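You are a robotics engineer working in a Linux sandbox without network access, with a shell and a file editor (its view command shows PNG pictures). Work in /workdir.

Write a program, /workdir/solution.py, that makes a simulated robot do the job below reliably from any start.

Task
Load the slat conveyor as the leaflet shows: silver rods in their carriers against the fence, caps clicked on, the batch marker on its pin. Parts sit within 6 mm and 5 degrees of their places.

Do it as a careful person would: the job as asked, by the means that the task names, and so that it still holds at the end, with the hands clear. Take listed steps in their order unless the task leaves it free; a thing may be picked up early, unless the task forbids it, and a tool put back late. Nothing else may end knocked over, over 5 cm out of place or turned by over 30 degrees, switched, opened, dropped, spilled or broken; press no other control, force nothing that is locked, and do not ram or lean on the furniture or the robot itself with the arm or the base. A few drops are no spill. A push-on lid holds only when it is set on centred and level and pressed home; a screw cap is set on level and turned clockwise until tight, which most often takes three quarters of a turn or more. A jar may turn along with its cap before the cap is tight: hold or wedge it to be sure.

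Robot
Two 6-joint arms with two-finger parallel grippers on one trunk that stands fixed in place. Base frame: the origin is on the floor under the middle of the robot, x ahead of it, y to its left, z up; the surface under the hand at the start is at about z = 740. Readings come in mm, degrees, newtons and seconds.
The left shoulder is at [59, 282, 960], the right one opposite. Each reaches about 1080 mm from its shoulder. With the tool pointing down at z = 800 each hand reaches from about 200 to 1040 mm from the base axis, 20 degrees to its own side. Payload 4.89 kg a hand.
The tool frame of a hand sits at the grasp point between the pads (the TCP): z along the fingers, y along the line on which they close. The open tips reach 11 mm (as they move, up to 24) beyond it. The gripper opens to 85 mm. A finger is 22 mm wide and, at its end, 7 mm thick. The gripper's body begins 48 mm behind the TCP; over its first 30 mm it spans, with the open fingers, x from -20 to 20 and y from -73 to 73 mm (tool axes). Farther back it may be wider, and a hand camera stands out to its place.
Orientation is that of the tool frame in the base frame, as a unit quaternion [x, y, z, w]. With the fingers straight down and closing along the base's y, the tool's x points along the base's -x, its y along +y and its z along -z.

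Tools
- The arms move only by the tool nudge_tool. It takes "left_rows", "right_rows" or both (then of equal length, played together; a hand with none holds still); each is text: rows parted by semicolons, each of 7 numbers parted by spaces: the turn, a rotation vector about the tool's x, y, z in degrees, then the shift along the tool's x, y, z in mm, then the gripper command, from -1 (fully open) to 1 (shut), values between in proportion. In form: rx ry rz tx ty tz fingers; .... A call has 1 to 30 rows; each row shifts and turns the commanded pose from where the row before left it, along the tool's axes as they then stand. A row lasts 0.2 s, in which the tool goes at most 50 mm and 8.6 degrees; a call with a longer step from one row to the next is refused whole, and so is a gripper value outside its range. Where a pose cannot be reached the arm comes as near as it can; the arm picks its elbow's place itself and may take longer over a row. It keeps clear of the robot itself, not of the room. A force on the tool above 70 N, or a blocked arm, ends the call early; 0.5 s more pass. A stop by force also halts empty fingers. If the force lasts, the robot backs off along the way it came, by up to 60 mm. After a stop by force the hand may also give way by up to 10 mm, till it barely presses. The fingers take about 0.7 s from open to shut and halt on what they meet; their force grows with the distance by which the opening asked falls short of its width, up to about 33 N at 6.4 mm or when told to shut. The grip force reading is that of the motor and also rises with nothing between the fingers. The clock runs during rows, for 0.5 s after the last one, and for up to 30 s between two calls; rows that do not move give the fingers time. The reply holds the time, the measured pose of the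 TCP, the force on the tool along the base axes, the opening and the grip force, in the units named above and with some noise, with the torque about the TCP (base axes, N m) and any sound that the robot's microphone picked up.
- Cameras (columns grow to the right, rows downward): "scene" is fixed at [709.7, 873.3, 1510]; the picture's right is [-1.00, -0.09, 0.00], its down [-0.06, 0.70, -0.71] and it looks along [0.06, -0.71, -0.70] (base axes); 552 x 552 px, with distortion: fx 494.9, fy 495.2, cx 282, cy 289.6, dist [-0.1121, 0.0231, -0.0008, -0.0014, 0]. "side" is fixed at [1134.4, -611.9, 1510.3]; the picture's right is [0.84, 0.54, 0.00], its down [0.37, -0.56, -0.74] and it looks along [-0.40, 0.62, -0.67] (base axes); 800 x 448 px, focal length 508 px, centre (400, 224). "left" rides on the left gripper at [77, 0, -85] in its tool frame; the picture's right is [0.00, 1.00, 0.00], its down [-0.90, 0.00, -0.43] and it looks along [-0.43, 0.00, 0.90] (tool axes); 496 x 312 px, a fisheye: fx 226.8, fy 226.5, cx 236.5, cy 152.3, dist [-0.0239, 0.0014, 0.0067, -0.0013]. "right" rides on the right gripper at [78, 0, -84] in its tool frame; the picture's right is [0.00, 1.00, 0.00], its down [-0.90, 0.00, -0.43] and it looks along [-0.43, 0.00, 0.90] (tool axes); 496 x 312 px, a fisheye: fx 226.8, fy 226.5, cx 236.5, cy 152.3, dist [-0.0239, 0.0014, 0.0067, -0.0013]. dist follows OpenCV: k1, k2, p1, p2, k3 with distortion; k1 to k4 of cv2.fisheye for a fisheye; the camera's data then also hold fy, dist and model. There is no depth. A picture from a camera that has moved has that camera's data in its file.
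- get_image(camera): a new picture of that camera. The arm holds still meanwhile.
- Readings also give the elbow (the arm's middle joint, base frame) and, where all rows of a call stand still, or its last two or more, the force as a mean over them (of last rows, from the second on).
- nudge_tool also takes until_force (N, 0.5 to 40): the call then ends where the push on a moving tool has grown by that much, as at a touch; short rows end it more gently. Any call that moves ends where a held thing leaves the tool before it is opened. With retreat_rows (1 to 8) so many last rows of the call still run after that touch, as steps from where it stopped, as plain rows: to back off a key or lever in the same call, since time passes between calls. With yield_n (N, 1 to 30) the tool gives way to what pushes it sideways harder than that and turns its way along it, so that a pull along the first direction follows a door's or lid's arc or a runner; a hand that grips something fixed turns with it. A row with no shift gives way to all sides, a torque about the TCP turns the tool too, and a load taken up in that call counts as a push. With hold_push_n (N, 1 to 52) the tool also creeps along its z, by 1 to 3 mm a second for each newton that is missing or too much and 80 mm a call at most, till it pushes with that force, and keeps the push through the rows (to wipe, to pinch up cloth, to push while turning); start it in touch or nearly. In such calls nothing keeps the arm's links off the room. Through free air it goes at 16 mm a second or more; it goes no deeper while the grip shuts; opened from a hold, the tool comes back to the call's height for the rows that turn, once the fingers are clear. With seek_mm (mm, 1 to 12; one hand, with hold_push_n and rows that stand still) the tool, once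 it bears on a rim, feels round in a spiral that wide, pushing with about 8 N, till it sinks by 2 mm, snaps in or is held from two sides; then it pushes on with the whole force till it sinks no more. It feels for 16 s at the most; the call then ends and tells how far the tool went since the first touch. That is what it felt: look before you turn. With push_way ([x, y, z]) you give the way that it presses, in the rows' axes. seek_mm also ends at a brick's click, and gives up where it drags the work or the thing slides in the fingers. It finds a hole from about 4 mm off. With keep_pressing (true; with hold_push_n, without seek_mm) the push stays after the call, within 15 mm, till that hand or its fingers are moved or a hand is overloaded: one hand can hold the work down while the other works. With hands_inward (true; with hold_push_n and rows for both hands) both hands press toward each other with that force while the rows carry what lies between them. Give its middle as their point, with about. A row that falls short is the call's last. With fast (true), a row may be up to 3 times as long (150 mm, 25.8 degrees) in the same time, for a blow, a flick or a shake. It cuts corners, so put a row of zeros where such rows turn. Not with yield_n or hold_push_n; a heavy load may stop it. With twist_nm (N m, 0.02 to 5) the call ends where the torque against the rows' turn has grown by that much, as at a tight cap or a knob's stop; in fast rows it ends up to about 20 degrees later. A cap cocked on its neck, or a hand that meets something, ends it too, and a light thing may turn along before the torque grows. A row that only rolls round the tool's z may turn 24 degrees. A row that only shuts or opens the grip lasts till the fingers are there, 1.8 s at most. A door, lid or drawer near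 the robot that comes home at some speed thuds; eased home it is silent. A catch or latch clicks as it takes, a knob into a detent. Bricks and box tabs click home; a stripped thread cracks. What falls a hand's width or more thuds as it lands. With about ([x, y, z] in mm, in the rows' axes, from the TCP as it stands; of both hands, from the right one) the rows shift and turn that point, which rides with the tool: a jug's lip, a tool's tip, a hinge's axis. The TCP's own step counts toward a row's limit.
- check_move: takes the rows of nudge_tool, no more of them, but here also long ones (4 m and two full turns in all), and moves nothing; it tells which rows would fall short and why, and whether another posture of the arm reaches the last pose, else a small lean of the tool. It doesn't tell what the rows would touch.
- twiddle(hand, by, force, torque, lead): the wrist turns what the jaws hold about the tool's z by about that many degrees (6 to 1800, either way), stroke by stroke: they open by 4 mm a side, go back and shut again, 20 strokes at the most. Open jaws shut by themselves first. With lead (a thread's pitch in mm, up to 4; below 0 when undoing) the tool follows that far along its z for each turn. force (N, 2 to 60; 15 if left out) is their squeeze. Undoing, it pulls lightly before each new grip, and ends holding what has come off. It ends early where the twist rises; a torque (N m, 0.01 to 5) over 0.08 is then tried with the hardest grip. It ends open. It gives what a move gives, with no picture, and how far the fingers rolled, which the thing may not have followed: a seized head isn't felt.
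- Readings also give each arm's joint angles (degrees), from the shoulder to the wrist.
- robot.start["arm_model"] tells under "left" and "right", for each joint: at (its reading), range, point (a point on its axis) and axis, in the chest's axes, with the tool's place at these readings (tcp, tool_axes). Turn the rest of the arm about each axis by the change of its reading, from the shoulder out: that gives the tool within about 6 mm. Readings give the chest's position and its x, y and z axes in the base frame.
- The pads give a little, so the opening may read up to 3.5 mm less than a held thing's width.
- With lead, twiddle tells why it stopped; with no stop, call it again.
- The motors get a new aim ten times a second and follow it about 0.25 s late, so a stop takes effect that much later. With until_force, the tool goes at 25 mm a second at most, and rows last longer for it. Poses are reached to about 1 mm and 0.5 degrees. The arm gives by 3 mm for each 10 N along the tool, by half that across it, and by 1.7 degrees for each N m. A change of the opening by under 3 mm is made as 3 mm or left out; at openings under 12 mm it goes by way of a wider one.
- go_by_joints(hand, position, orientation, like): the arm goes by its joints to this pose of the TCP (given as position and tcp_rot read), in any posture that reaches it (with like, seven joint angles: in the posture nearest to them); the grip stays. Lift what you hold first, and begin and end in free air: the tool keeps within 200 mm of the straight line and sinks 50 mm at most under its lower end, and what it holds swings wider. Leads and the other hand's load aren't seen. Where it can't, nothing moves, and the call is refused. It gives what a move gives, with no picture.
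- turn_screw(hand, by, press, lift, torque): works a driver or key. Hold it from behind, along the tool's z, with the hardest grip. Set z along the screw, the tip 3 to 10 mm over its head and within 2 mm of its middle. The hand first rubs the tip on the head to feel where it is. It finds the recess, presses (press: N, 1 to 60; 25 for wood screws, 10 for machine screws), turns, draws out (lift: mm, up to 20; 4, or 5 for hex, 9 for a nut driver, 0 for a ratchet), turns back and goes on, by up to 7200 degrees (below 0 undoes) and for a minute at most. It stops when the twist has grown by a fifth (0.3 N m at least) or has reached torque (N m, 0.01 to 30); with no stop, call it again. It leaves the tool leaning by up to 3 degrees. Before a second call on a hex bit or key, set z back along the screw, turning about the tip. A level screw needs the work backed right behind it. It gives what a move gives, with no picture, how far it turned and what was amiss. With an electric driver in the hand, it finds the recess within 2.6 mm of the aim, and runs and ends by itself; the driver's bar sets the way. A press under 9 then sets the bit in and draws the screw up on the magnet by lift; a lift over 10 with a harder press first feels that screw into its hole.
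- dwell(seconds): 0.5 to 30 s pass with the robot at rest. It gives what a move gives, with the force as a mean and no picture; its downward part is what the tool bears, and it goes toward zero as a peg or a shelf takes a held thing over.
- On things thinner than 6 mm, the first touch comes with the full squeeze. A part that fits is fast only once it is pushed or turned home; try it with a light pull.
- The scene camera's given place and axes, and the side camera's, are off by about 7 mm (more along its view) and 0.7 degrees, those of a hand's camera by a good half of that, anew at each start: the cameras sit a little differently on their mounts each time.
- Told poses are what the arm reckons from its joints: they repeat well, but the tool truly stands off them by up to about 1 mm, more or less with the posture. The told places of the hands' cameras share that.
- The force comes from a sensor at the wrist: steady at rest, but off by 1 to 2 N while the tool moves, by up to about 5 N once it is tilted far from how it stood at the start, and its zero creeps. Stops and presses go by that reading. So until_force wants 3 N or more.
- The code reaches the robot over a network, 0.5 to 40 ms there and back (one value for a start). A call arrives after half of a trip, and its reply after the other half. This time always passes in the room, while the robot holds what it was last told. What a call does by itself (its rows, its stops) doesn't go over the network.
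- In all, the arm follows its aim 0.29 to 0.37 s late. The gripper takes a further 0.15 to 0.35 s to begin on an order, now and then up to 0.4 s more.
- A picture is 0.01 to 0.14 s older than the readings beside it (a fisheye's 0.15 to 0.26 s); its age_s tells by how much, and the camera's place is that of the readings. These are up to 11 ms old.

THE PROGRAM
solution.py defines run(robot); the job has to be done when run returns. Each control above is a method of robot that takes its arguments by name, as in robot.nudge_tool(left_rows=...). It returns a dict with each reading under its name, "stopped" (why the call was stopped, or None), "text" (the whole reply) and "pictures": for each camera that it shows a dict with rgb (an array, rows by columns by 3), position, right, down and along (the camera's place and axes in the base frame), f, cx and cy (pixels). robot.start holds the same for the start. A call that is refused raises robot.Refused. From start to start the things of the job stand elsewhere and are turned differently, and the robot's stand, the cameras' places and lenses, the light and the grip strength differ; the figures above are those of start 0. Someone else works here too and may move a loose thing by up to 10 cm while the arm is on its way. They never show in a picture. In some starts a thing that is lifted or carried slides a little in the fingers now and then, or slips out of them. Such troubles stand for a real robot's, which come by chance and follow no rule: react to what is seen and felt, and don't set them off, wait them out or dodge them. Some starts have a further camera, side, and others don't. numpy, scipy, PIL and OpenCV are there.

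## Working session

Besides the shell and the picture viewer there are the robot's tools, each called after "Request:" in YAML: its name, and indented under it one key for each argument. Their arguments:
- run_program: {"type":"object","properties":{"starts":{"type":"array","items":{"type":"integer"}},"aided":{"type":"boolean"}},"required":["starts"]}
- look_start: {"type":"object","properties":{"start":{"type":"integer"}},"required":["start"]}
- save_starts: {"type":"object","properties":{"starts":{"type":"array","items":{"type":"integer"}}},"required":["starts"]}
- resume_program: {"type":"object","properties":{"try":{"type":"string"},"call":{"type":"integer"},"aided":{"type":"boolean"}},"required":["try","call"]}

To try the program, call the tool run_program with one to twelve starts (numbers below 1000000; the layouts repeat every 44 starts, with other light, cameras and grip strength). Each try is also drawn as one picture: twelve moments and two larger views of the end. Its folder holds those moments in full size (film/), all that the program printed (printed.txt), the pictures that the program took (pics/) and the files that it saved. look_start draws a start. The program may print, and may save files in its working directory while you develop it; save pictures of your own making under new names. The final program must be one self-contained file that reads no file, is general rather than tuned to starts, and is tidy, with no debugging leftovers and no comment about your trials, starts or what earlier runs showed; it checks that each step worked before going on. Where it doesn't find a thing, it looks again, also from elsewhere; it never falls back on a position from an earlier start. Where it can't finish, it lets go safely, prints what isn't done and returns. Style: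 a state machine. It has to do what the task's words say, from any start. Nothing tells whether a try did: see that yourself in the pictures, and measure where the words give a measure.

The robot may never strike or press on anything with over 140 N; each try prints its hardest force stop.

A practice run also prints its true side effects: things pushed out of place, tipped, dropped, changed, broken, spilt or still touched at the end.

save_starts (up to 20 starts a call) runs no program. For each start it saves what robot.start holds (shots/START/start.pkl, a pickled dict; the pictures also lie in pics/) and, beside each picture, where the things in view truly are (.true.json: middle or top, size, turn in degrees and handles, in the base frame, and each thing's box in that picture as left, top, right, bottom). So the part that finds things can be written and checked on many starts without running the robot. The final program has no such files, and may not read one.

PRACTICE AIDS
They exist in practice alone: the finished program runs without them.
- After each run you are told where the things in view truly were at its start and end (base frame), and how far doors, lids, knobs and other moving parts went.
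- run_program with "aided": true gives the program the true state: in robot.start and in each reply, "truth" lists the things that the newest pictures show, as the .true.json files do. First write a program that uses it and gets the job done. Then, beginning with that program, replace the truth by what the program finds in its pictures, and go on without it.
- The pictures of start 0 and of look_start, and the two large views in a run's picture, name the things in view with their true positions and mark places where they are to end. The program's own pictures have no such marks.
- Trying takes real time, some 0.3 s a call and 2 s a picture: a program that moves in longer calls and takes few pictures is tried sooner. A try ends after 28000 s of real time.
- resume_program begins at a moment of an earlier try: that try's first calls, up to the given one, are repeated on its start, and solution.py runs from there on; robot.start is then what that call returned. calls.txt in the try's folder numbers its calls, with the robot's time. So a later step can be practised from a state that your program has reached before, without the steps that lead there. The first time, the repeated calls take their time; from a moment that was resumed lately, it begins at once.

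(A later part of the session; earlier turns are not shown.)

```bash
cd /workdir && ls -la . w w/src runs && cat w/src/s1_basics.py w/src/s2_arm.py
```

```text
.:
total 44
drwxr-xr-x  7 agent agent  4096 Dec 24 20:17 .
drwxr-xr-x 22 root  root   4096 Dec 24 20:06 ..
drwxr-xr-x  2 agent agent  4096 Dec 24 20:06 pics
drwxr-xr-x 20 agent agent  4096 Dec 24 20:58 runs
drwxr-xr-x 22 agent agent  4096 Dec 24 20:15 shots
-rw-r--r--  1 agent agent 16317 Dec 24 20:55 solution.py
drwxr-xr-x  3 agent agent  4096 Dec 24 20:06 start0
drwxr-xr-x  3 agent agent  4096 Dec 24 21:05 w

runs:
total 80
drwxr-xr-x 20 agent agent 4096 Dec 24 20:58 .
drwxr-xr-x  7 agent agent 4096 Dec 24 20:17 ..
drwxr-xr-x  3 agent agent 4096 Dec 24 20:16 002_start1
drwxr-xr-x  4 agent agent 4096 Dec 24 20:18 003_start0
drwxr-xr-x  4 agent agent 4096 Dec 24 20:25 004_start0
drwxr-xr-x  4 agent agent 4096 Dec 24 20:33 005_start0
drwxr-xr-x  4 agent agent 4096 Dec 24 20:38 006_start0
drwxr-xr-x  4 agent agent 4096 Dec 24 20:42 007_start0
drwxr-xr-x  4 agent agent 4096 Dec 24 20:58 008_start0
drwxr-xr-x  4 agent agent 4096 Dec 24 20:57 008_start1
drwxr-xr-x  4 agent agent 4096 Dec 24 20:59 008_start10
drwxr-xr-x  4 agent agent 4096 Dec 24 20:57 008_start12
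drwxr-xr-x  4 agent agent 4096 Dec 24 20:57 008_start14
drwxr-xr-x  4 agent agent 4096 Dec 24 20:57 008_start15
drwxr-xr-x  4 agent agent 4096 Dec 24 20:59 008_start16
drwxr-xr-x  4 agent agent 4096 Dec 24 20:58 008_start2
drwxr-xr-x  4 agent agent 4096 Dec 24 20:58 008_start4
drwxr-xr-x  4 agent agent 4096 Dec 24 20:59 008_start6
drwxr-xr-x  4 agent agent 4096 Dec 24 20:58 008_start7
drwxr-xr-x  4 agent agent 4096 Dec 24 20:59 008_start9

w:
total 4268
drwxr-xr-x 3 agent agent    4096 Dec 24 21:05 .
drwxr-xr-x 7 agent agent    4096 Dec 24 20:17 ..
-rw-r--r-- 1 agent agent   48109 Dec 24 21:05 all.py
-rw-r--r-- 1 agent agent    1975 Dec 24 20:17 base.py
-rw-r--r-- 1 agent agent    1704 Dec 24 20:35 base2.py
-rw-r--r-- 1 agent agent    1082 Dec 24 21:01 c1.py
-rw-r--r-- 1 agent agent   31094 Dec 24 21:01 cal.pkl
-rw-r--r-- 1 agent agent    1989 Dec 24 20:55 coll.py
-rw-r--r-- 1 agent agent     608 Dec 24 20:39 conv.npy
-rw-r--r-- 1 agent agent     224 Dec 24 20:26 d0.npy
-rw-r--r-- 1 agent agent     932 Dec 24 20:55 dev_log.py
-rw-r--r-- 1 agent agent    1047 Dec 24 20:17 ex1.py
-rw-r--r-- 1 agent agent    2035 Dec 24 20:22 ex2.py
-rw-r--r-- 1 agent agent    2912 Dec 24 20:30 ex3.py
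-rw-r--r-- 1 agent agent    1442 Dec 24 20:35 ex4.py
-rw-r--r-- 1 agent agent     614 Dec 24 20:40 ex5.py
-rw-r--r-- 1 agent agent     988 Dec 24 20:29 fit0.pkl
-rw-r--r-- 1 agent agent    3582 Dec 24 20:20 geo.py
-rw-r--r-- 1 agent agent    1995 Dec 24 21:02 ld.py
-rw-r--r-- 1 agent agent  635476 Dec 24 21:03 m1.png
-rw-r--r-- 1 agent agent 3512522 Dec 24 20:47 m2.png
-rw-r--r-- 1 agent agent     617 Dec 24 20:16 mont.py
-rw-r--r-- 1 agent agent    1040 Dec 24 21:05 p1.py
-rw-r--r-- 1 agent agent     757 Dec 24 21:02 r1.py
-rw-r--r-- 1 agent agent     942 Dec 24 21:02 r2.py
-rw-r--r-- 1 agent agent    1281 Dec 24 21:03 r3.py
-rw-r--r-- 1 agent agent     373 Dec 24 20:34 sh.py
drwxr-xr-x 2 agent agent    4096 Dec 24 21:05 src
-rw-r--r-- 1 agent agent    1723 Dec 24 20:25 t1.py
-rw-r--r-- 1 agent agent     625 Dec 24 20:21 t2.py
-rw-r--r-- 1 agent agent     840 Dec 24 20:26 t3.py
-rw-r--r-- 1 agent agent    7603 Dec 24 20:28 t4.py
-rw-r--r-- 1 agent agent    2358 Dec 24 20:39 t5.py
-rw-r--r-- 1 agent agent     822 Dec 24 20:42 t6.py
-rw-r--r-- 1 agent agent    2051 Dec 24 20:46 t7.py
-rw-r--r-- 1 agent agent    1181 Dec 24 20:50 t8.py

w/src:
total 64
drwxr-xr-x 2 agent agent  4096 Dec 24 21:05 .
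drwxr-xr-x 3 agent agent  4096 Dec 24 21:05 ..
-rw-r--r-- 1 agent agent  6325 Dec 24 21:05 s1_basics.py
-rw-r--r-- 1 agent agent  7071 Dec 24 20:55 s2_arm.py
-rw-r--r-- 1 agent agent  8370 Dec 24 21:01 s3_solids.py
-rw-r--r-- 1 agent agent 11900 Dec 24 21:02 s4_conveyor.py
-rw-r--r-- 1 agent agent 14443 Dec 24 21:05 s5_parts.py
"""Loads the slat conveyor: rods against the fence, marker on its pin, caps clicked on.

Lengths are in mm and angles in degrees. All planning is done in the conveyor's
frame: its origin is on the table midway between the wheels, X points at the
fence, Y at the pin and Z up. A tool pose is [X, Y, Z, yaw, pitch]. With yaw and
pitch 0 the fingers point down and close along Y; pitch swings them toward +X.
"""
import copy
import itertools
from dataclasses import dataclass, field, replace

import cv2
import numpy as np
from scipy.ndimage import gaussian_filter1d
from scipy.optimize import least_squares
from scipy.spatial.transform import Rotation

X, Y, Z = np.eye(3)

# The conveyor, and the load that the leaflet shows from the pin's end on.
TABLE_HEIGHT = 740.0
TABLE_AREA = np.array([[-315.0, -660.0], [420.0, 660.0]])
BELT_TOP, SLAT_PITCH = 75.2, 29.0
CARRIER_PLATES, CARRIER_HALF_WIDTH, NOTCH_BOTTOM = ((-45.8, -38.4), (32.5, 39.8)), 23.9, 91.3
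WHEEL_FACES, WHEEL_Y, WHEEL_Z, WHEEL_RADIUS = (52.9, 61.3), 232.3, 40.7, 36.4
FENCE = np.array([[58.3, -225.0, 88.7], [63.4, 199.6, 125.0]])
LABEL = np.array([[-61.6, -100.2, 31.3], [-61.6, 100.2, 57.6]])
PIN, PIN_LENGTH = np.array([0.0, 203.0, BELT_TOP]), 24.0
SLOT_SIZES = (25, 20, 32, 20, 25, 32, 20)
SLOT_Y = (5 - 2 * np.arange(7)) * SLAT_PITCH
CAP_COLOURS = {20: "red", 25: "blue", 32: "yellow"}
ROD_LENGTH, NECK_LENGTH, NECK_STEP = 180.0, 17.0, 1.8
CAP_LENGTH, CAP_ENGAGED = 18.0, 15.5
MARKER_LENGTH, MARKER_SIZE = 62.0, 28
LEAFLET_WIDTH, LEAFLET_LENGTH, LEAFLET_LEAN = 360.0, 320.0, 30.0

FULL_OPENING = 85.0


def unit(v):
    v = np.asarray(v, float)
    return v / (np.linalg.norm(v, axis=-1, keepdims=True) + 1e-12)


def wrap(angle):
    return (angle + 180.0) % 360.0 - 180.0


def heading(v):
    return np.degrees(np.arctan2(v[1], v[0]))


def level(angle):
    return np.array([np.cos(np.radians(angle)), np.sin(np.radians(angle)), 0.0])


def turn(vector):
    return cv2.Rodrigues(np.radians(np.asarray(vector, float)))[0]


def turn_between(first, second):
    """The rotation vector, in the first axes, that takes them to the second."""
    return np.degrees(Rotation.from_matrix(first.T @ second).as_rotvec())


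def grid(*ranges):
    return np.stack(np.meshgrid(*ranges, indexing="ij"), -1).reshape(-1, len(ranges)).astype(float)


def tool_axes(pose):
    """The tool's x, y and z as columns, for one pose or a stack of them."""
    yaw, pitch = np.moveaxis(np.radians(np.asarray(pose, float)[..., 3:]), -1, 0)
    cy, sy, cp, sp = np.cos(yaw), np.sin(yaw), np.cos(pitch), np.sin(pitch)
    rows = ([-cp * cy, -sy, sp * cy], [-cp * sy, cy, sp * sy], [-sp, 0 * sp, -cp])
    return np.stack([np.stack(row, -1) for row in rows], -2)


def shifted(pose, shift):
    return pose + np.r_[shift, 0.0, 0.0]


def between(first, last, step, turn_step=8.3):
    """The poses after the first on the way to the last, in steps no longer than given."""
    change = last - first
    count = max(np.linalg.norm(change[:3]) / step, np.linalg.norm(change[3:]) / turn_step)
    count = max(1, int(np.ceil(count)))
    return first + np.arange(1, count + 1)[:, None] / count * change


class Frame:
    """The conveyor's place in the robot's base frame: x, y, z and yaw."""

    def __init__(self, place):
        self.place = np.array(place, float)
        self.origin, self.axes = self.place[:3], turn(Z * self.place[3])

    def to_base(self, position, axes):
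        return position @ self.axes.T + self.origin, self.axes @ axes

    def from_base(self, position, axes):
        return (position - self.origin) @ self.axes, self.axes.T @ axes


class Camera:
    """A picture with the place and the lens that it was taken with."""

    def __init__(self, picture):
        self.rgb = np.ascontiguousarray(picture["rgb"])
        self.position = np.array(picture["position"], float)
        u, _, vt = np.linalg.svd(np.array([picture[k] for k in ("right", "down", "along")], float).T)
        self.axes = u @ vt
        self.focal = np.array([picture["f"], picture.get("fy", picture["f"])], float)
        self.centre = np.array([picture["cx"], picture["cy"]], float)
        self.dist = np.array(picture.get("dist", np.zeros(5)), float)
        self.fisheye = picture.get("model") == "fisheye"
        self.usable = np.ones(self.rgb.shape[:2], np.float32)
        self.channels = {}

    def placed(self, position, axes):
        other = copy.copy(self)
        other.position, other.axes = position, axes
        return other

    def nudged(self, twist):
        return self.placed(self.position + self.axes @ twist[:3], self.axes @ turn(twist[3:]))

    def within(self, frame):
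        return self.placed(*frame.from_base(self.position, self.axes))

    def _stretch(self, square):
        terms = self.dist[:4] if self.fisheye else self.dist[[0, 1, 4]]
        return np.polyval(np.r_[terms[::-1], 1.0], np.minimum(square, 1.7))

    def project(self, points):
        local = (points - self.position) @ self.axes
        off = np.hypot(local[..., 0], local[..., 1]) + 1e-9
        radius = np.arctan2(off, local[..., 2]) if self.fisheye else off / np.maximum(local[..., 2], 1.0)
        scale = radius * self._stretch(radius ** 2) / off
        return local[..., :2] * scale[..., None] * self.focal + self.centre

    def rays(self, pixels):
        plane = (np.asarray(pixels, float) - self.centre) / self.focal
        seen = np.linalg.norm(plane, axis=-1, keepdims=True) + 1e-9
        radius = seen
        for _ in range(8):
            radius = seen / self._stretch(radius ** 2)
        angle = radius if self.fisheye else np.arctan(radius)
        return np.concatenate([plane / seen * np.sin(angle), np.cos(angle)], -1) @ self.axes.T

    def on_level(self, pixels, height):
        rays = self.rays(pixels)
        return self.position + rays * (height - self.position[2]) / np.minimum(rays[..., 2:], -1e-3)


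def sample(image, pixels):
    """The image's values at pixels of any array shape; zero outside."""
    flat = np.asarray(pixels, np.float32).reshape(-1, 2)
    padded = np.resize(flat, (len(flat) // 1024 + 1, 1024, 2)) if len(flat) else np.zeros((1, 1, 2), np.float32)
    values = cv2.remap(image, padded, None, cv2.INTER_LINEAR)
    return values.reshape(-1, *image.shape[2:])[:len(flat)].reshape(pixels.shape[:-1] + image.shape[2:])


# ---------------------------------------------------------------- the arms

class Trouble(Exception):
    """A step did not work out, so the scene has to be looked at again."""


class Reach:
    """Closed-form kinematics of one arm, enough to tell which poses it can take."""

    def __init__(self, start, name):
        model = start["arm_model"][name]
        chest = np.array(start["chest axes"], float).T
        points = np.array(model["point"], float) @ chest.T + start["chest position"]
        tcp = chest @ model["tcp"] + start["chest position"]
        across, tool = unit(chest @ model["axis"][1]), unit(chest @ model["axis"][6])
        self.base = points[0]
        self.length = sum(np.linalg.norm(np.cross(points[a] - points[b], across)) for a, b in ((3, 1), (4, 3)))
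        self.offset = (points[6] - points[0]) @ across
        self.wrist = np.linalg.norm(np.cross(points[6] - points[5], tool))
        self.hand = abs((points[5] - tcp) @ tool)
        self.roll_limit = model["range"][6][1]

    def solve(self, frame, poses):
        """Spare reach, spare roll and the centres of the wrist's housings for each pose."""
        poses = np.atleast_2d(poses)
        position, axes = frame.to_base(poses[:, :3], tool_axes(poses))
        closing, pointing = axes[..., 1], axes[..., 2]
        wrist = position - self.hand * pointing
        out = wrist - self.base
        span = np.maximum(np.hypot(out[:, 0], out[:, 1]), abs(self.offset) + 1)
        bearing = np.arctan2(out[:, 1], out[:, 0]) - np.arcsin(self.offset / span)
        across = np.stack([-np.sin(bearing), np.cos(bearing), 0 * bearing], -1)
        link = unit(np.cross(pointing, across))
        knuckle = wrist - self.wrist * link
        forearm = knuckle - self.offset * across
        stretch = np.linalg.norm(forearm - self.base, axis=1)
        roll = np.degrees(np.arctan2(-(link * closing).sum(1), (np.cross(link, pointing) * closing).sum(1)))
        rough = poses[:, 3] + frame.place[3] - np.degrees(bearing)
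        roll = rough + wrap(roll - rough)
        spare = np.minimum(self.length - stretch, stretch - 250.0)
        spare = np.where(np.abs((pointing * across).sum(1)) < 0.93, spare, -1.0)
        housings = (np.stack([wrist, knuckle, forearm], 1) - frame.origin) @ frame.axes
        return spare, self.roll_limit - np.abs(roll), housings

    def allows(self, frame, poses):
        spare, roll, _ = self.solve(frame, poses)
        return bool(spare.min() > 10.0 and roll.min() > 4.0)


class Arm:
    """Moves one hand through poses in the conveyor's frame and takes its pictures."""

    def __init__(self, robot, name, frame):
        self.robot, self.name, self.frame = robot, name, frame
        self.side = 1.0 if name == "left" else -1.0
        self.reach = Reach(robot.start, name)
        self.reading = robot.start
        self.opening = FULL_OPENING
        self.mount = np.zeros(6)
        self.sounds = []
        self.pose = np.zeros(5)
        self._adopt_reading()

    @property
    def width(self):
        return self.reading[self.name + "_width"]

    @property
    def force(self):
        return np.array(self.reading[self.name + "_force"], float) @ self.frame.axes

    def measured(self):
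        position = np.array(self.reading[self.name + "_position"], float)
        return self.frame.from_base(position, Rotation.from_quat(self.reading[self.name + "_tcp_rot"]).as_matrix())

    def reaches(self, poses):
        return self.reach.allows(self.frame, poses)

    def rebase(self, frame):
        self.aim = frame.from_base(*self.frame.to_base(*self.aim))
        self.frame = frame
        self._name_pose()

    def _adopt_reading(self):
        self.aim = self.measured()
        self._name_pose()

    def _name_pose(self):
        position, axes = self.aim
        yaw = self.pose[3] + wrap(heading(axes[:, 1]) - 90.0 - self.pose[3])
        self.pose = np.r_[position, yaw, np.degrees(np.arctan2(axes[:, 2] @ level(yaw), -axes[2, 2]))]

    def _send(self, rows, **options):
        fingers = 1.0 - 2.0 * self.opening / FULL_OPENING
        text = "; ".join(" ".join(f"{value:.4f}" for value in (*row, fingers)) for row in rows)
        try:
            self.reading = self.robot.nudge_tool(**{self.name + "_rows": text}, **options)
        except self.robot.Refused as refusal:
            self._adopt_reading()
            raise Trouble(f"a move was refused ({refusal})") from None
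        if self.reading.get("heard"):
            self.sounds.append(str(self.reading["heard"]))
        return self.reading["stopped"]

    def follow(self, poses, rest=0, **options):
        """Plays one row for each pose. Returns why it was stopped, or None."""
        poses = np.vstack([self.pose, poses] + [poses[-1]] * rest)
        for first in range(0, len(poses) - 1, 30):
            part, rows = poses[first:first + 31], []
            for pose in part[1:]:
                (position, axes), self.aim = self.aim, (pose[:3], tool_axes(pose))
                rows.append(np.r_[turn_between(axes, self.aim[1]), (pose[:3] - position) @ axes])
            stopped = self._send(rows, **options)
            position, axes = self.measured()
            self.pose = part[-1]
            if stopped:
                line = np.vstack([part[:1]] + [between(a, b, 0.1, 0.2) for a, b in zip(part, part[1:])])
                apart = np.linalg.norm(line[:, :3] - position, axis=1)
                self.pose = line[np.argmin(apart + 100 * np.linalg.norm(tool_axes(line) - axes, axis=(1, 2)))]
                self.aim = (self.pose[:3], tool_axes(self.pose))
            astray = np.linalg.norm(position - self.aim[0]), np.linalg.norm(turn_between(axes, self.aim[1]))
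            if astray[0] > 4.0 + np.linalg.norm(self.force) / 2.5 or astray[1] > 2.5:
                self._adopt_reading()
                stopped = stopped or "the arm fell short"
            if stopped:
                return stopped
        return None

    def move(self, pose, step=25.0, **options):
        return self.follow(between(self.pose, pose, step), **options)

    def shift(self, shift, step=25.0, **options):
        return self.move(shifted(self.pose, shift), step, **options)

    def trim(self, pose, tolerance=0.4):
        """Corrects the aim until the measured pose is the given one."""
        for _ in range(4):
            position, axes = self.measured()
            twist = turn_between(axes, tool_axes(pose))
            if np.linalg.norm(pose[:3] - position) < tolerance and np.linalg.norm(twist) < 0.6:
                break
            twist *= np.linalg.norm(twist) > 0.35
            self._send([np.r_[twist, (pose[:3] - position) @ axes], np.zeros(6)])
        self.pose, self.aim = pose, (pose[:3], tool_axes(pose))

    def grip(self, opening):
        self.opening = opening
        self._send([np.zeros(6)])
        return self.width

    def picture(self):
        """A picture at the place that the robot tells for its camera, in the base frame."""
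        return Camera(self.robot.get_image(camera=self.name)["pictures"][self.name])
```

```bash
cd /workdir && cat w/src/s3_solids.py w/src/s4_conveyor.py
```

```text
# ---------------------------------------------------------------- solids

@dataclass(eq=False)
class Part:
    """A rod, a cap or the marker. Its axis points the way it is pushed home."""
    kind: str
    size: int
    centre: np.ndarray
    axis: np.ndarray
    doubt: float = 0.0

    @property
    def name(self):
        return {"rod": f"{self.size} mm rod", "cap": f"{CAP_COLOURS.get(self.size)} cap", "marker": "marker"}[self.kind]

    @property
    def colour(self):
        return {"rod": "silver", "cap": CAP_COLOURS.get(self.size), "marker": "green"}[self.kind]

    @property
    def radius(self):
        return self.size / 2 + (self.kind == "cap")

    @property
    def half(self):
        return {"rod": ROD_LENGTH, "cap": CAP_LENGTH, "marker": MARKER_LENGTH}[self.kind] / 2

    @property
    def profile(self):
        """The outline as (station along the axis, radius), from the back to the front."""
        h, r = self.half, self.radius
        middle = {"rod": [(-h, r - NECK_STEP), (NECK_LENGTH - h, r - NECK_STEP), (NECK_LENGTH - h, r)],
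                  "cap": [(-h, r)], "marker": [(-h, 6.0), (22.0 - h, r)]}[self.kind]
        return np.array([(-h, 0.0), *middle, (h, r), (h, 0.0)])

    def radial(self, angles):
        first = unit(np.cross(self.axis, Z if abs(self.axis[2]) < 0.9 else X))
        return np.cos(angles)[..., None] * first + np.sin(angles)[..., None] * np.cross(self.axis, first)

    def skin(self):
        """Points spread over the surface."""
        stations = np.linspace(-self.half, self.half, int(self.half / 5) + 2)
        ring = self.radius * self.radial(np.arange(10) * np.pi / 5)
        return (self.centre + stations[:, None, None] * self.axis + ring).reshape(-1, 3)

    def distance(self, points):
        offset = points - self.centre
        along = offset @ self.axis
        aside = np.sqrt(np.maximum((offset ** 2).sum(-1) - along ** 2, 0.0))
        return extrusion(aside - self.radius, np.abs(along) - self.half)

    def carried(self, position, axes):
        """The part, given in a tool's axes, as it stands when the tool stands so."""
        return replace(self, centre=position + axes @ self.centre, axis=axes @ self.axis)

    def relative(self, position, axes):
        return replace(self, centre=(self.centre - position) @ axes, axis=self.axis @ axes)


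def homes():
    """Where every part belongs."""
    rods = [Part("rod", size, np.array([FENCE[0, 0] - ROD_LENGTH / 2, y, NOTCH_BOTTOM + size / 2]), X)
            for size, y in zip(SLOT_SIZES, SLOT_Y)]
    caps = [Part("cap", rod.size, rod.centre - X * (rod.half + CAP_LENGTH / 2 - CAP_ENGAGED), X) for rod in rods]
    return rods + [Part("marker", MARKER_SIZE, PIN + Z * MARKER_LENGTH / 2, -Z)] + caps


def extrusion(*gaps):
    """Signed distance to the common part of slabs or sections that cross at right angles."""
    return np.sqrt(sum(np.maximum(gap, 0.0) ** 2 for gap in gaps)) + np.minimum(np.maximum.reduce(gaps), 0.0)


def block(points, low, high):
    return extrusion(*(np.maximum(low[i] - points[..., i], points[..., i] - high[i]) for i in range(3)))


BELT, CHASSIS, CARRIER, WHEEL, RAIL, OTHER, NOTHING = range(7)


def conveyor_distances(points):
    """Signed distances to the belt, chassis, carriers, wheels, fence and the small fittings."""
    x, y, z = np.moveaxis(points, -1, 0)
    past_wheel = np.abs(y) - WHEEL_Y
    belt = extrusion(np.abs(x) - 51.0, np.hypot(np.maximum(past_wheel, 0.0), z - WHEEL_Z) - (BELT_TOP - WHEEL_Z))
    chassis = block(points, (-60.0, -WHEEL_Y + 20, 12.0), (60.0, WHEEL_Y - 20, 66.0))
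    slot = np.clip(np.rint((SLOT_Y[0] - y) / (2 * SLAT_PITCH)), 0, len(SLOT_Y) - 1).astype(int)
    aside, notch = y - SLOT_Y[slot], np.array(SLOT_SIZES)[slot] / 2 + 1.0
    plates = np.minimum(*(np.maximum(low - x, x - high) for low, high in CARRIER_PLATES))
    above = z - NOTCH_BOTTOM - notch
    section = np.maximum(extrusion(np.abs(aside) - CARRIER_HALF_WIDTH, np.maximum(above - 4.0, 70.0 - z)),
                         notch - np.hypot(aside, np.minimum(above, 0.0)))
    round_wheel = np.hypot(past_wheel, z - WHEEL_Z)
    wheels = extrusion(np.maximum(WHEEL_FACES[0] - np.abs(x), np.abs(x) - WHEEL_FACES[1]), round_wheel - WHEEL_RADIUS)
    fittings = np.minimum.reduce([
        extrusion(np.abs(x) - 69.0, round_wheel - 7.0),
        extrusion(np.abs(x) - 83.0, np.abs(np.abs(y) - 165.0) - 15.0, z - 7.0),
        extrusion(np.hypot(x - PIN[0], y - PIN[1]) - 5.0, np.abs(z - BELT_TOP) - PIN_LENGTH),
        block(points, (62.0, -272.0, 0.0), (118.0, -118.0, 75.0))])
    return np.stack([belt, chassis, extrusion(plates, section), wheels, block(points, *FENCE), fittings])


def material_seen(eye, targets, parts):
    """What the lines of sight through the targets meet first, and how far before the target."""
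    ray = unit(targets - eye)
    span = np.linalg.norm(targets - eye, axis=1)
    depth = np.maximum(span - 220.0, 0.0)
    material = np.full(len(targets), NOTHING)
    going = np.arange(len(targets))
    for _ in range(70):
        points = eye + depth[going, None] * ray[going]
        gaps = conveyor_distances(points)
        gaps[OTHER] = np.minimum.reduce([gaps[OTHER]] + [part.distance(points) for part in parts])
        gap = gaps.min(0)
        material[going[gap < 0.15]] = gaps.argmin(0)[gap < 0.15]
        depth[going] += np.maximum(gap, 0.5) * (gap >= 0.15)
        going = going[(gap >= 0.15) & (depth[going] < span[going] + 90.0)]
    return material, span - depth


def hand_blocks(opening):
    """The hand as boxes (low, high) in the tool's axes, the fingers first."""
    w, tip = opening / 2, finger_tip(opening)
    finger = [((-11, w, tip - 37.5), (11, w + 7.5, tip)),
              ((-11, w + 2, tip - 40), (11, w + 13, tip - 15)),
              ((-14, w + 2, tip - 58), (14, w + 26, tip - 38)),
              ((-19, 0.6 * w, -55), (19, w + 32, tip - 50)),
              ((-20, 20, -85), (20, max(66, w + 31), -55))]
    mirrored = [((low[0], -high[1], low[2]), (high[0], -low[1], high[2])) for low, high in finger]
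    body = [((-22, -42, -85), (22, 42, -48)), ((-38, -38, -200), (38, 38, -85)), ((-54, -14, -122), (-30, 14, -82)),
            ((38, -14, -125), (66, 14, -100)), ((60, -22, -117), (98, 22, -80))]
    return np.array(finger + mirrored + body, float)


def finger_tip(opening):
    """How far the finger tips reach beyond the TCP."""
    return 57.15 * np.cos(np.arcsin(opening / 114.3 - 0.1)) - 32.4


def hand_skin(opening):
    """Points spread over the hand, closest together at the finger tips."""
    points = []
    for low, high in hand_blocks(opening):
        step = 7.5 if high[2] > -10 else 16.0
        cloud = grid(*(np.linspace(a, b, int(np.ceil((b - a) / step)) + 1) for a, b in zip(low, high)))
        points.append(cloud[((cloud == low) | (cloud == high)).any(1)])
    return np.vstack(points)


@dataclass
class World:
    """Everything that the hand must keep clear of."""
    leaflet: np.ndarray
    parts: list = field(default_factory=list)

    def without(self, part):
        return World(self.leaflet, [other for other in self.parts if other is not part])

    def distance(self, points):
        """Distance to the nearest thing other than the table; the leaflet counts with a margin."""
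        offset = points - np.r_[self.leaflet[:2], 0.0]
        back, along = offset @ level(self.leaflet[2]), offset @ level(self.leaflet[2] + 90)
        lean = np.radians(LEAFLET_LEAN)
        leaflet = extrusion(points[..., 2] * np.sin(lean) - back * np.cos(lean), np.abs(along) - LEAFLET_WIDTH / 2,
                            points[..., 2] - LEAFLET_LENGTH * np.cos(lean)) - 15.0
        low, high = points.reshape(-1, 3).min(0) - 130.0, points.reshape(-1, 3).max(0) + 130.0
        near = [part for part in self.parts if (part.centre > low).all() and (part.centre < high).all()]
        return np.minimum.reduce([leaflet, *conveyor_distances(points), *(part.distance(points) for part in near)])

    def clearance(self, poses, skin):
        """The least gap between the scene and a skin that rides with the tool through the poses."""
        poses = np.atleast_2d(poses)
        points = (poses[:, None, :3] + skin @ np.swapaxes(tool_axes(poses), 1, 2)).reshape(-1, 3)
        points = points[points[:, 2] < 320.0]
        return float(self.distance(points).min()) if len(points) else 100.0


# ---------------------------------------------------------------- seeing the conveyor

CHANNELS = {"light": (1 / 3, 1 / 3, 1 / 3), "dark": (-1 / 3, -1 / 3, -1 / 3), "orange": (1, -1, 0),
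            "red": (1, -0.7, -0.3), "yellow": (0.5, 0.5, -1), "blue": (-0.8, -0.2, 1), "green": (-0.7, 1, -0.3)}
HUES = {"orange": (6, 17), "yellow": (20, 36), "green": (58, 82), "blue": (98, 122), "red": (168, 186)}


def channel(camera, name):
    """The picture as one number a pixel, high where it has the named look."""
    if name not in camera.channels:
        camera.channels[name] = camera.rgb.astype(np.float32) @ np.array(CHANNELS[name], np.float32)
    return camera.channels[name]


def colour_mask(camera, name):
    hue, saturation, value = cv2.split(cv2.cvtColor(camera.rgb, cv2.COLOR_RGB2HSV))
    low, high = HUES[name]
    return (((hue.astype(int) - low) % 180 <= high - low) & (saturation > 95) & (value > 45)).astype(np.float32)


def hide_hand(camera, position, axes, opening, margin):
    """Marks the pixels that show the hand itself, or lie outside the lens, as of no use."""
    usable = np.zeros(camera.rgb.shape[:2], np.uint8)
    cv2.circle(usable, tuple(np.rint(camera.centre).astype(int)), int(1.04 * camera.focal[0]), 1, -1)
    for low, high in np.r_[hand_blocks(opening)[:10], [[(-20, -42, -85), (18, 42, -64)]]]:
        corners = grid(*np.stack([low - margin, (low + high) / 2, high + margin], 1))
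        pixels = camera.project(position + corners @ axes.T)
        cv2.fillConvexPoly(usable, cv2.convexHull(np.rint(pixels).astype(np.int32)), 0)
    usable[:2], usable[-2:], usable[:, :2], usable[:, -2:] = 0, 0, 0, 0
    camera.usable = usable.astype(np.float32)


def best_place(cameras, patterns, ranges, steps):
    """The place (x, y, yaw) on a grid at which weighted points best match their masks."""
    def pick(places):
        cos, sin = np.cos(np.radians(places[:, 2:])), np.sin(np.radians(places[:, 2:]))
        total = np.zeros(len(places))
        for points, weights, masks in patterns:
            spots = np.stack([places[:, :1] + cos * points[:, 0] - sin * points[:, 1],
                              places[:, 1:2] + sin * points[:, 0] + cos * points[:, 1],
                              0 * cos + points[:, 2]], -1)
            total += sum(sample(mask, camera.project(spots)) @ weights for camera, mask in zip(cameras, masks))
        return places[total.argmax()], total.max()

    rough = pick(grid(*(np.arange(low, high, step) for (low, high), step in zip(ranges, steps))))[0]
    return pick(rough + grid(*(np.linspace(-step, step, 13) for step in steps)))


def find_conveyor(cameras):
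    """A first guess of the conveyor's frame from its orange wheels and yellow fence, or None."""
    angle = np.radians(np.arange(-90, 91, 45))
    wheels = np.array([(58 * i, WHEEL_Y * j + 30 * np.sin(a), WHEEL_Z + 33 * np.cos(a))
                       for i in (-1, 1) for j in (-1, 1) for a in angle])
    fence = np.linspace((60, FENCE[0, 1] + 5, 112), (60, FENCE[1, 1] - 5, 112), 12)
    patterns = [(points + Z * TABLE_HEIGHT, np.full(len(points), 1 / len(points)),
                 [cv2.GaussianBlur(colour_mask(camera, name), (0, 0), 2.5) for camera in cameras])
                for points, name in ((wheels, "orange"), (fence, "yellow"))]
    place, score = best_place(cameras, patterns, ((650, 1200), (-320, 320), (-30, 31)), (15, 20, 3))
    return Frame([place[0], place[1], TABLE_HEIGHT, place[2]]) if score > 0.6 else None


def find_leaflet(cameras):
    """The middle of the leaflet's foot, and the heading in which it leans."""
    slope = np.array([np.sin(np.radians(LEAFLET_LEAN)), 0.0, np.cos(np.radians(LEAFLET_LEAN))])
    half, points, weights = LEAFLET_WIDTH / 2, [], []
    for inset, weight in ((8.0, 1.0), (-10.0, -1.0)):
        rim = [(side * (half - inset), up) for side in (-1, 1) for up in np.linspace(15, 200, 6)]
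        rim += [(across, inset) for across in np.linspace(15 - half, half - 15, 10)]
        points += [Y * across + slope * up for across, up in rim]
        weights += [weight] * len(rim)
    masks = []
    for camera in cameras:
        paper = camera.rgb.min(2).astype(np.float32)
        paper = np.clip(paper / np.percentile(paper, 96) * 4 - 2.6, 0, 1) * camera.usable
        masks.append(cv2.GaussianBlur(paper, (0, 0), 2.0))
    patterns = [(np.array(points), np.array(weights), masks)]
    return best_place(cameras, patterns, ((90, 330), (-260, 261), (-40, 41)), (12, 16, 5))[0]


def conveyor_edges():
    """Points on the conveyor's sharp edges, their tangents and what each one outlines."""
    points, tangents, kinds = [], [], []

    def line(kind, first, last, count):
        first, last = np.array(first, float), np.array(last, float)
        points.extend(first + (np.arange(count)[:, None] + 0.5) / count * (last - first))
        tangents.extend([unit(last - first)] * count)
        kinds.extend([kind] * count)

    def arc(kind, centre, radius, degrees):
        for angle in np.radians(degrees):
            points.append(np.array(centre) + radius * np.array([0.0, np.sin(angle), np.cos(angle)]))
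            tangents.append(np.array([0.0, np.cos(angle), -np.sin(angle)]))
            kinds.append(kind)

    for y in np.arange(-7, 8) * SLAT_PITCH:
        line(BELT, (-30, y, BELT_TOP), (28, y, BELT_TOP), 5)
    for (size, y), x in itertools.product(zip(SLOT_SIZES, SLOT_Y), np.ravel(CARRIER_PLATES)):
        line(CARRIER, (x, y - 20, BELT_TOP), (x, y + 20, BELT_TOP), 4)
        for side in (y - CARRIER_HALF_WIDTH, y + CARRIER_HALF_WIDTH):
            line(CARRIER, (x, side, BELT_TOP + 3), (x, side, BELT_TOP + 26), 3)
        arc(CARRIER, (x, y, NOTCH_BOTTOM + size / 2 + 1), size / 2 + 1, np.linspace(110, 250, 7))
    for x, i, j in itertools.product(WHEEL_FACES, (-1, 1), (-1, 1)):
        arc(WHEEL, (i * x, j * WHEEL_Y, WHEEL_Z), WHEEL_RADIUS, np.arange(0, 360, 10))
    (x0, y0, z0), (x1, y1, z1) = FENCE
    for x, z in itertools.product((x0, x1), (z0, z1)):
        line(RAIL, (x, y0, z), (x, y1, z), 36)
    for x, y in itertools.product((x0, x1), (y0, y1)):
        line(RAIL, (x, y, z0), (x, y, z1), 6)
    (x, y0, z0), (_, y1, z1) = LABEL
    for first, last, count in (((x, y0, z0), (x, y1, z0), 20), ((x, y0, z1), (x, y1, z1), 20),
                               ((x, y0, z0), (x, y0, z1), 4), ((x, y1, z0), (x, y1, z1), 4)):
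        line(CHASSIS, first, last, count)
    return np.array(points), np.array(tangents), np.array(kinds)


EDGES = conveyor_edges()
EDGE_CHANNELS = {BELT: "light", CHASSIS: "light", CARRIER: "dark", WHEEL: "orange", RAIL: "yellow"}


def visible_edges(camera, parts):
    """The edge points that this camera can see: place, tangent, way to the inside, and kind."""
    keep = sample(camera.usable, camera.project(EDGES[0])) > 0.99
    points, tangents, kinds = (values[keep] for values in EDGES)
    sight = unit(points - camera.position)
    across = unit(np.cross(tangents, sight))
    material, early = material_seen(camera.position, np.vstack([points + 1.6 * across, points - 1.6 * across]), parts)
    material, early = material.reshape(2, -1), early.reshape(2, -1)
    own = (material == kinds) & (np.abs(early) < 9.0)
    outline = (own[0] != own[1]) & (material[0] != material[1]) & (early.max(0) < 9.0)
    inward = across * np.where(own[0], 1.0, -1.0)[:, None]
    label = kinds == CHASSIS
    inward[label] = across[label] * np.sign(((LABEL.mean(0) - points[label]) * across[label]).sum(1))[:, None]
    keep = np.where(label | (kinds == BELT), own.all(0), outline) & ~(label & (sight[:, 0] < 0.35))
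    return points[keep], tangents[keep], inward[keep], kinds[keep]


def edge_normals(camera, points, tangents, inward):
    pixels = camera.project(points)
    run = unit(camera.project(points + tangents) - pixels)
    normals = np.stack([-run[:, 1], run[:, 0]], 1)
    return pixels, normals * np.sign(((camera.project(points + inward) - pixels) * normals).sum(1))[:, None]


def locate_edges(camera, image, pixels, normals, window, line=False, least=6.0):
    """Looks along the normals for the steepest rise, or for a dark line. Returns pixels and which were found."""
    steps = np.arange(-window - 3, window + 3.01, 0.25)
    track = pixels[:, None] + steps[:, None] * normals[:, None]
    profile = sample(image, track)
    response = gaussian_filter1d(profile, 3, axis=1, order=1 + line, truncate=5.0) * (16 if line else 4)
    response = response[:, 12:-12] * (sample(camera.usable, track[:, 12:-12]) > 0.5)
    best = response.argmax(1)
    found = (best > 0) & (best < response.shape[1] - 1) & (response.max(1) > least)
    best = np.clip(best, 1, response.shape[1] - 2)
    before, peak, after = (response[np.arange(len(best)), best + i] for i in (-1, 0, 1))
    offset = steps[12:-12][best] + 0.125 * (before - after) / np.minimum(before - 2 * peak + after, -1e-6)
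    return pixels + offset[:, None] * normals, found & (before != 0) & (after != 0)


def match_edges(camera, edges, window):
    """Pairs edge points with where the picture shows them. Wide searches use the coloured edges only."""
    points, tangents, inward, kinds = edges
    pixels, normals = edge_normals(camera, points, tangents, inward)
    found = np.zeros(len(points), bool)
    for kind, name in EDGE_CHANNELS.items():
        these = kinds == kind
        if these.any() and (window <= 4 or kind in (WHEEL, RAIL)):
            pixels[these], found[these] = locate_edges(camera, channel(camera, name), pixels[these], normals[these],
                                                       window, line=kind == BELT)
    return points[found], pixels[found], normals[found]


def misfit(camera, points, pixels, normals):
    return ((camera.project(points) - pixels) * normals).sum(1)


def soften(errors, scale):
    """Errors in units of their spread, with outliers weighing little."""
    return np.sign(errors) * np.sqrt(np.log1p((errors / scale) ** 2)) * min(scale / 0.6, 1.0)


def calibrate(frame, shots):
    """Fits the conveyor's frame and the mounts of the hand cameras to (hand index, camera) pairs."""
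    count = len(shots)
    spread = np.r_[30, 30, 4, 3, np.tile([5, 5, 5, 0.5, 0.5, 0.5], 2), np.tile([0.4] * 3 + [0.05] * 3, count)]

    def unpack(values):
        values = values * spread
        place, twists = Frame(frame.place + values[:4]), values[4:].reshape(-1, 6)
        cameras = [camera.nudged(twists[hand] + twists[2 + i]).within(place) for i, (hand, camera) in enumerate(shots)]
        return place, twists[:2], cameras

    def errors(values):
        fits = [misfit(camera, *match) for camera, match in zip(unpack(values)[2], matches)]
        return np.r_[soften(np.concatenate(fits), window / 4), values]

    values = np.zeros(len(spread))
    for window in (16, 8, 4, 2.5, 1.5):
        cameras = unpack(values)[2]
        if window in (16, 4):
            edges = [visible_edges(camera, []) for camera in cameras]
        matches = [match_edges(camera, seen, window) for camera, seen in zip(cameras, edges)]
        values = least_squares(errors, values, max_nfev=6).x
    place, mounts, cameras = unpack(values)
    close = sum((np.abs(misfit(camera, *match)) < 0.6).sum() for camera, match in zip(cameras, matches))
    return place, mounts, cameras, close / max(1, sum(len(seen[0]) for seen in edges))


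def register(camera, parts):
    """Corrects a hand camera's place by the conveyor's edges in its picture."""
    spread = np.array([1.0, 1.0, 1.0, 0.1, 0.1, 0.1])
    edges, values = visible_edges(camera, parts), np.zeros(6)
    if len(edges[0]) < 30:
        return camera
    for window in (3.0, 1.5):
        match = match_edges(camera.nudged(values * spread), edges, window)
        values = least_squares(lambda v: np.r_[soften(misfit(camera.nudged(v * spread), *match), window / 4), v],
                               values, max_nfev=8).x
    return camera.nudged(values * spread)
```

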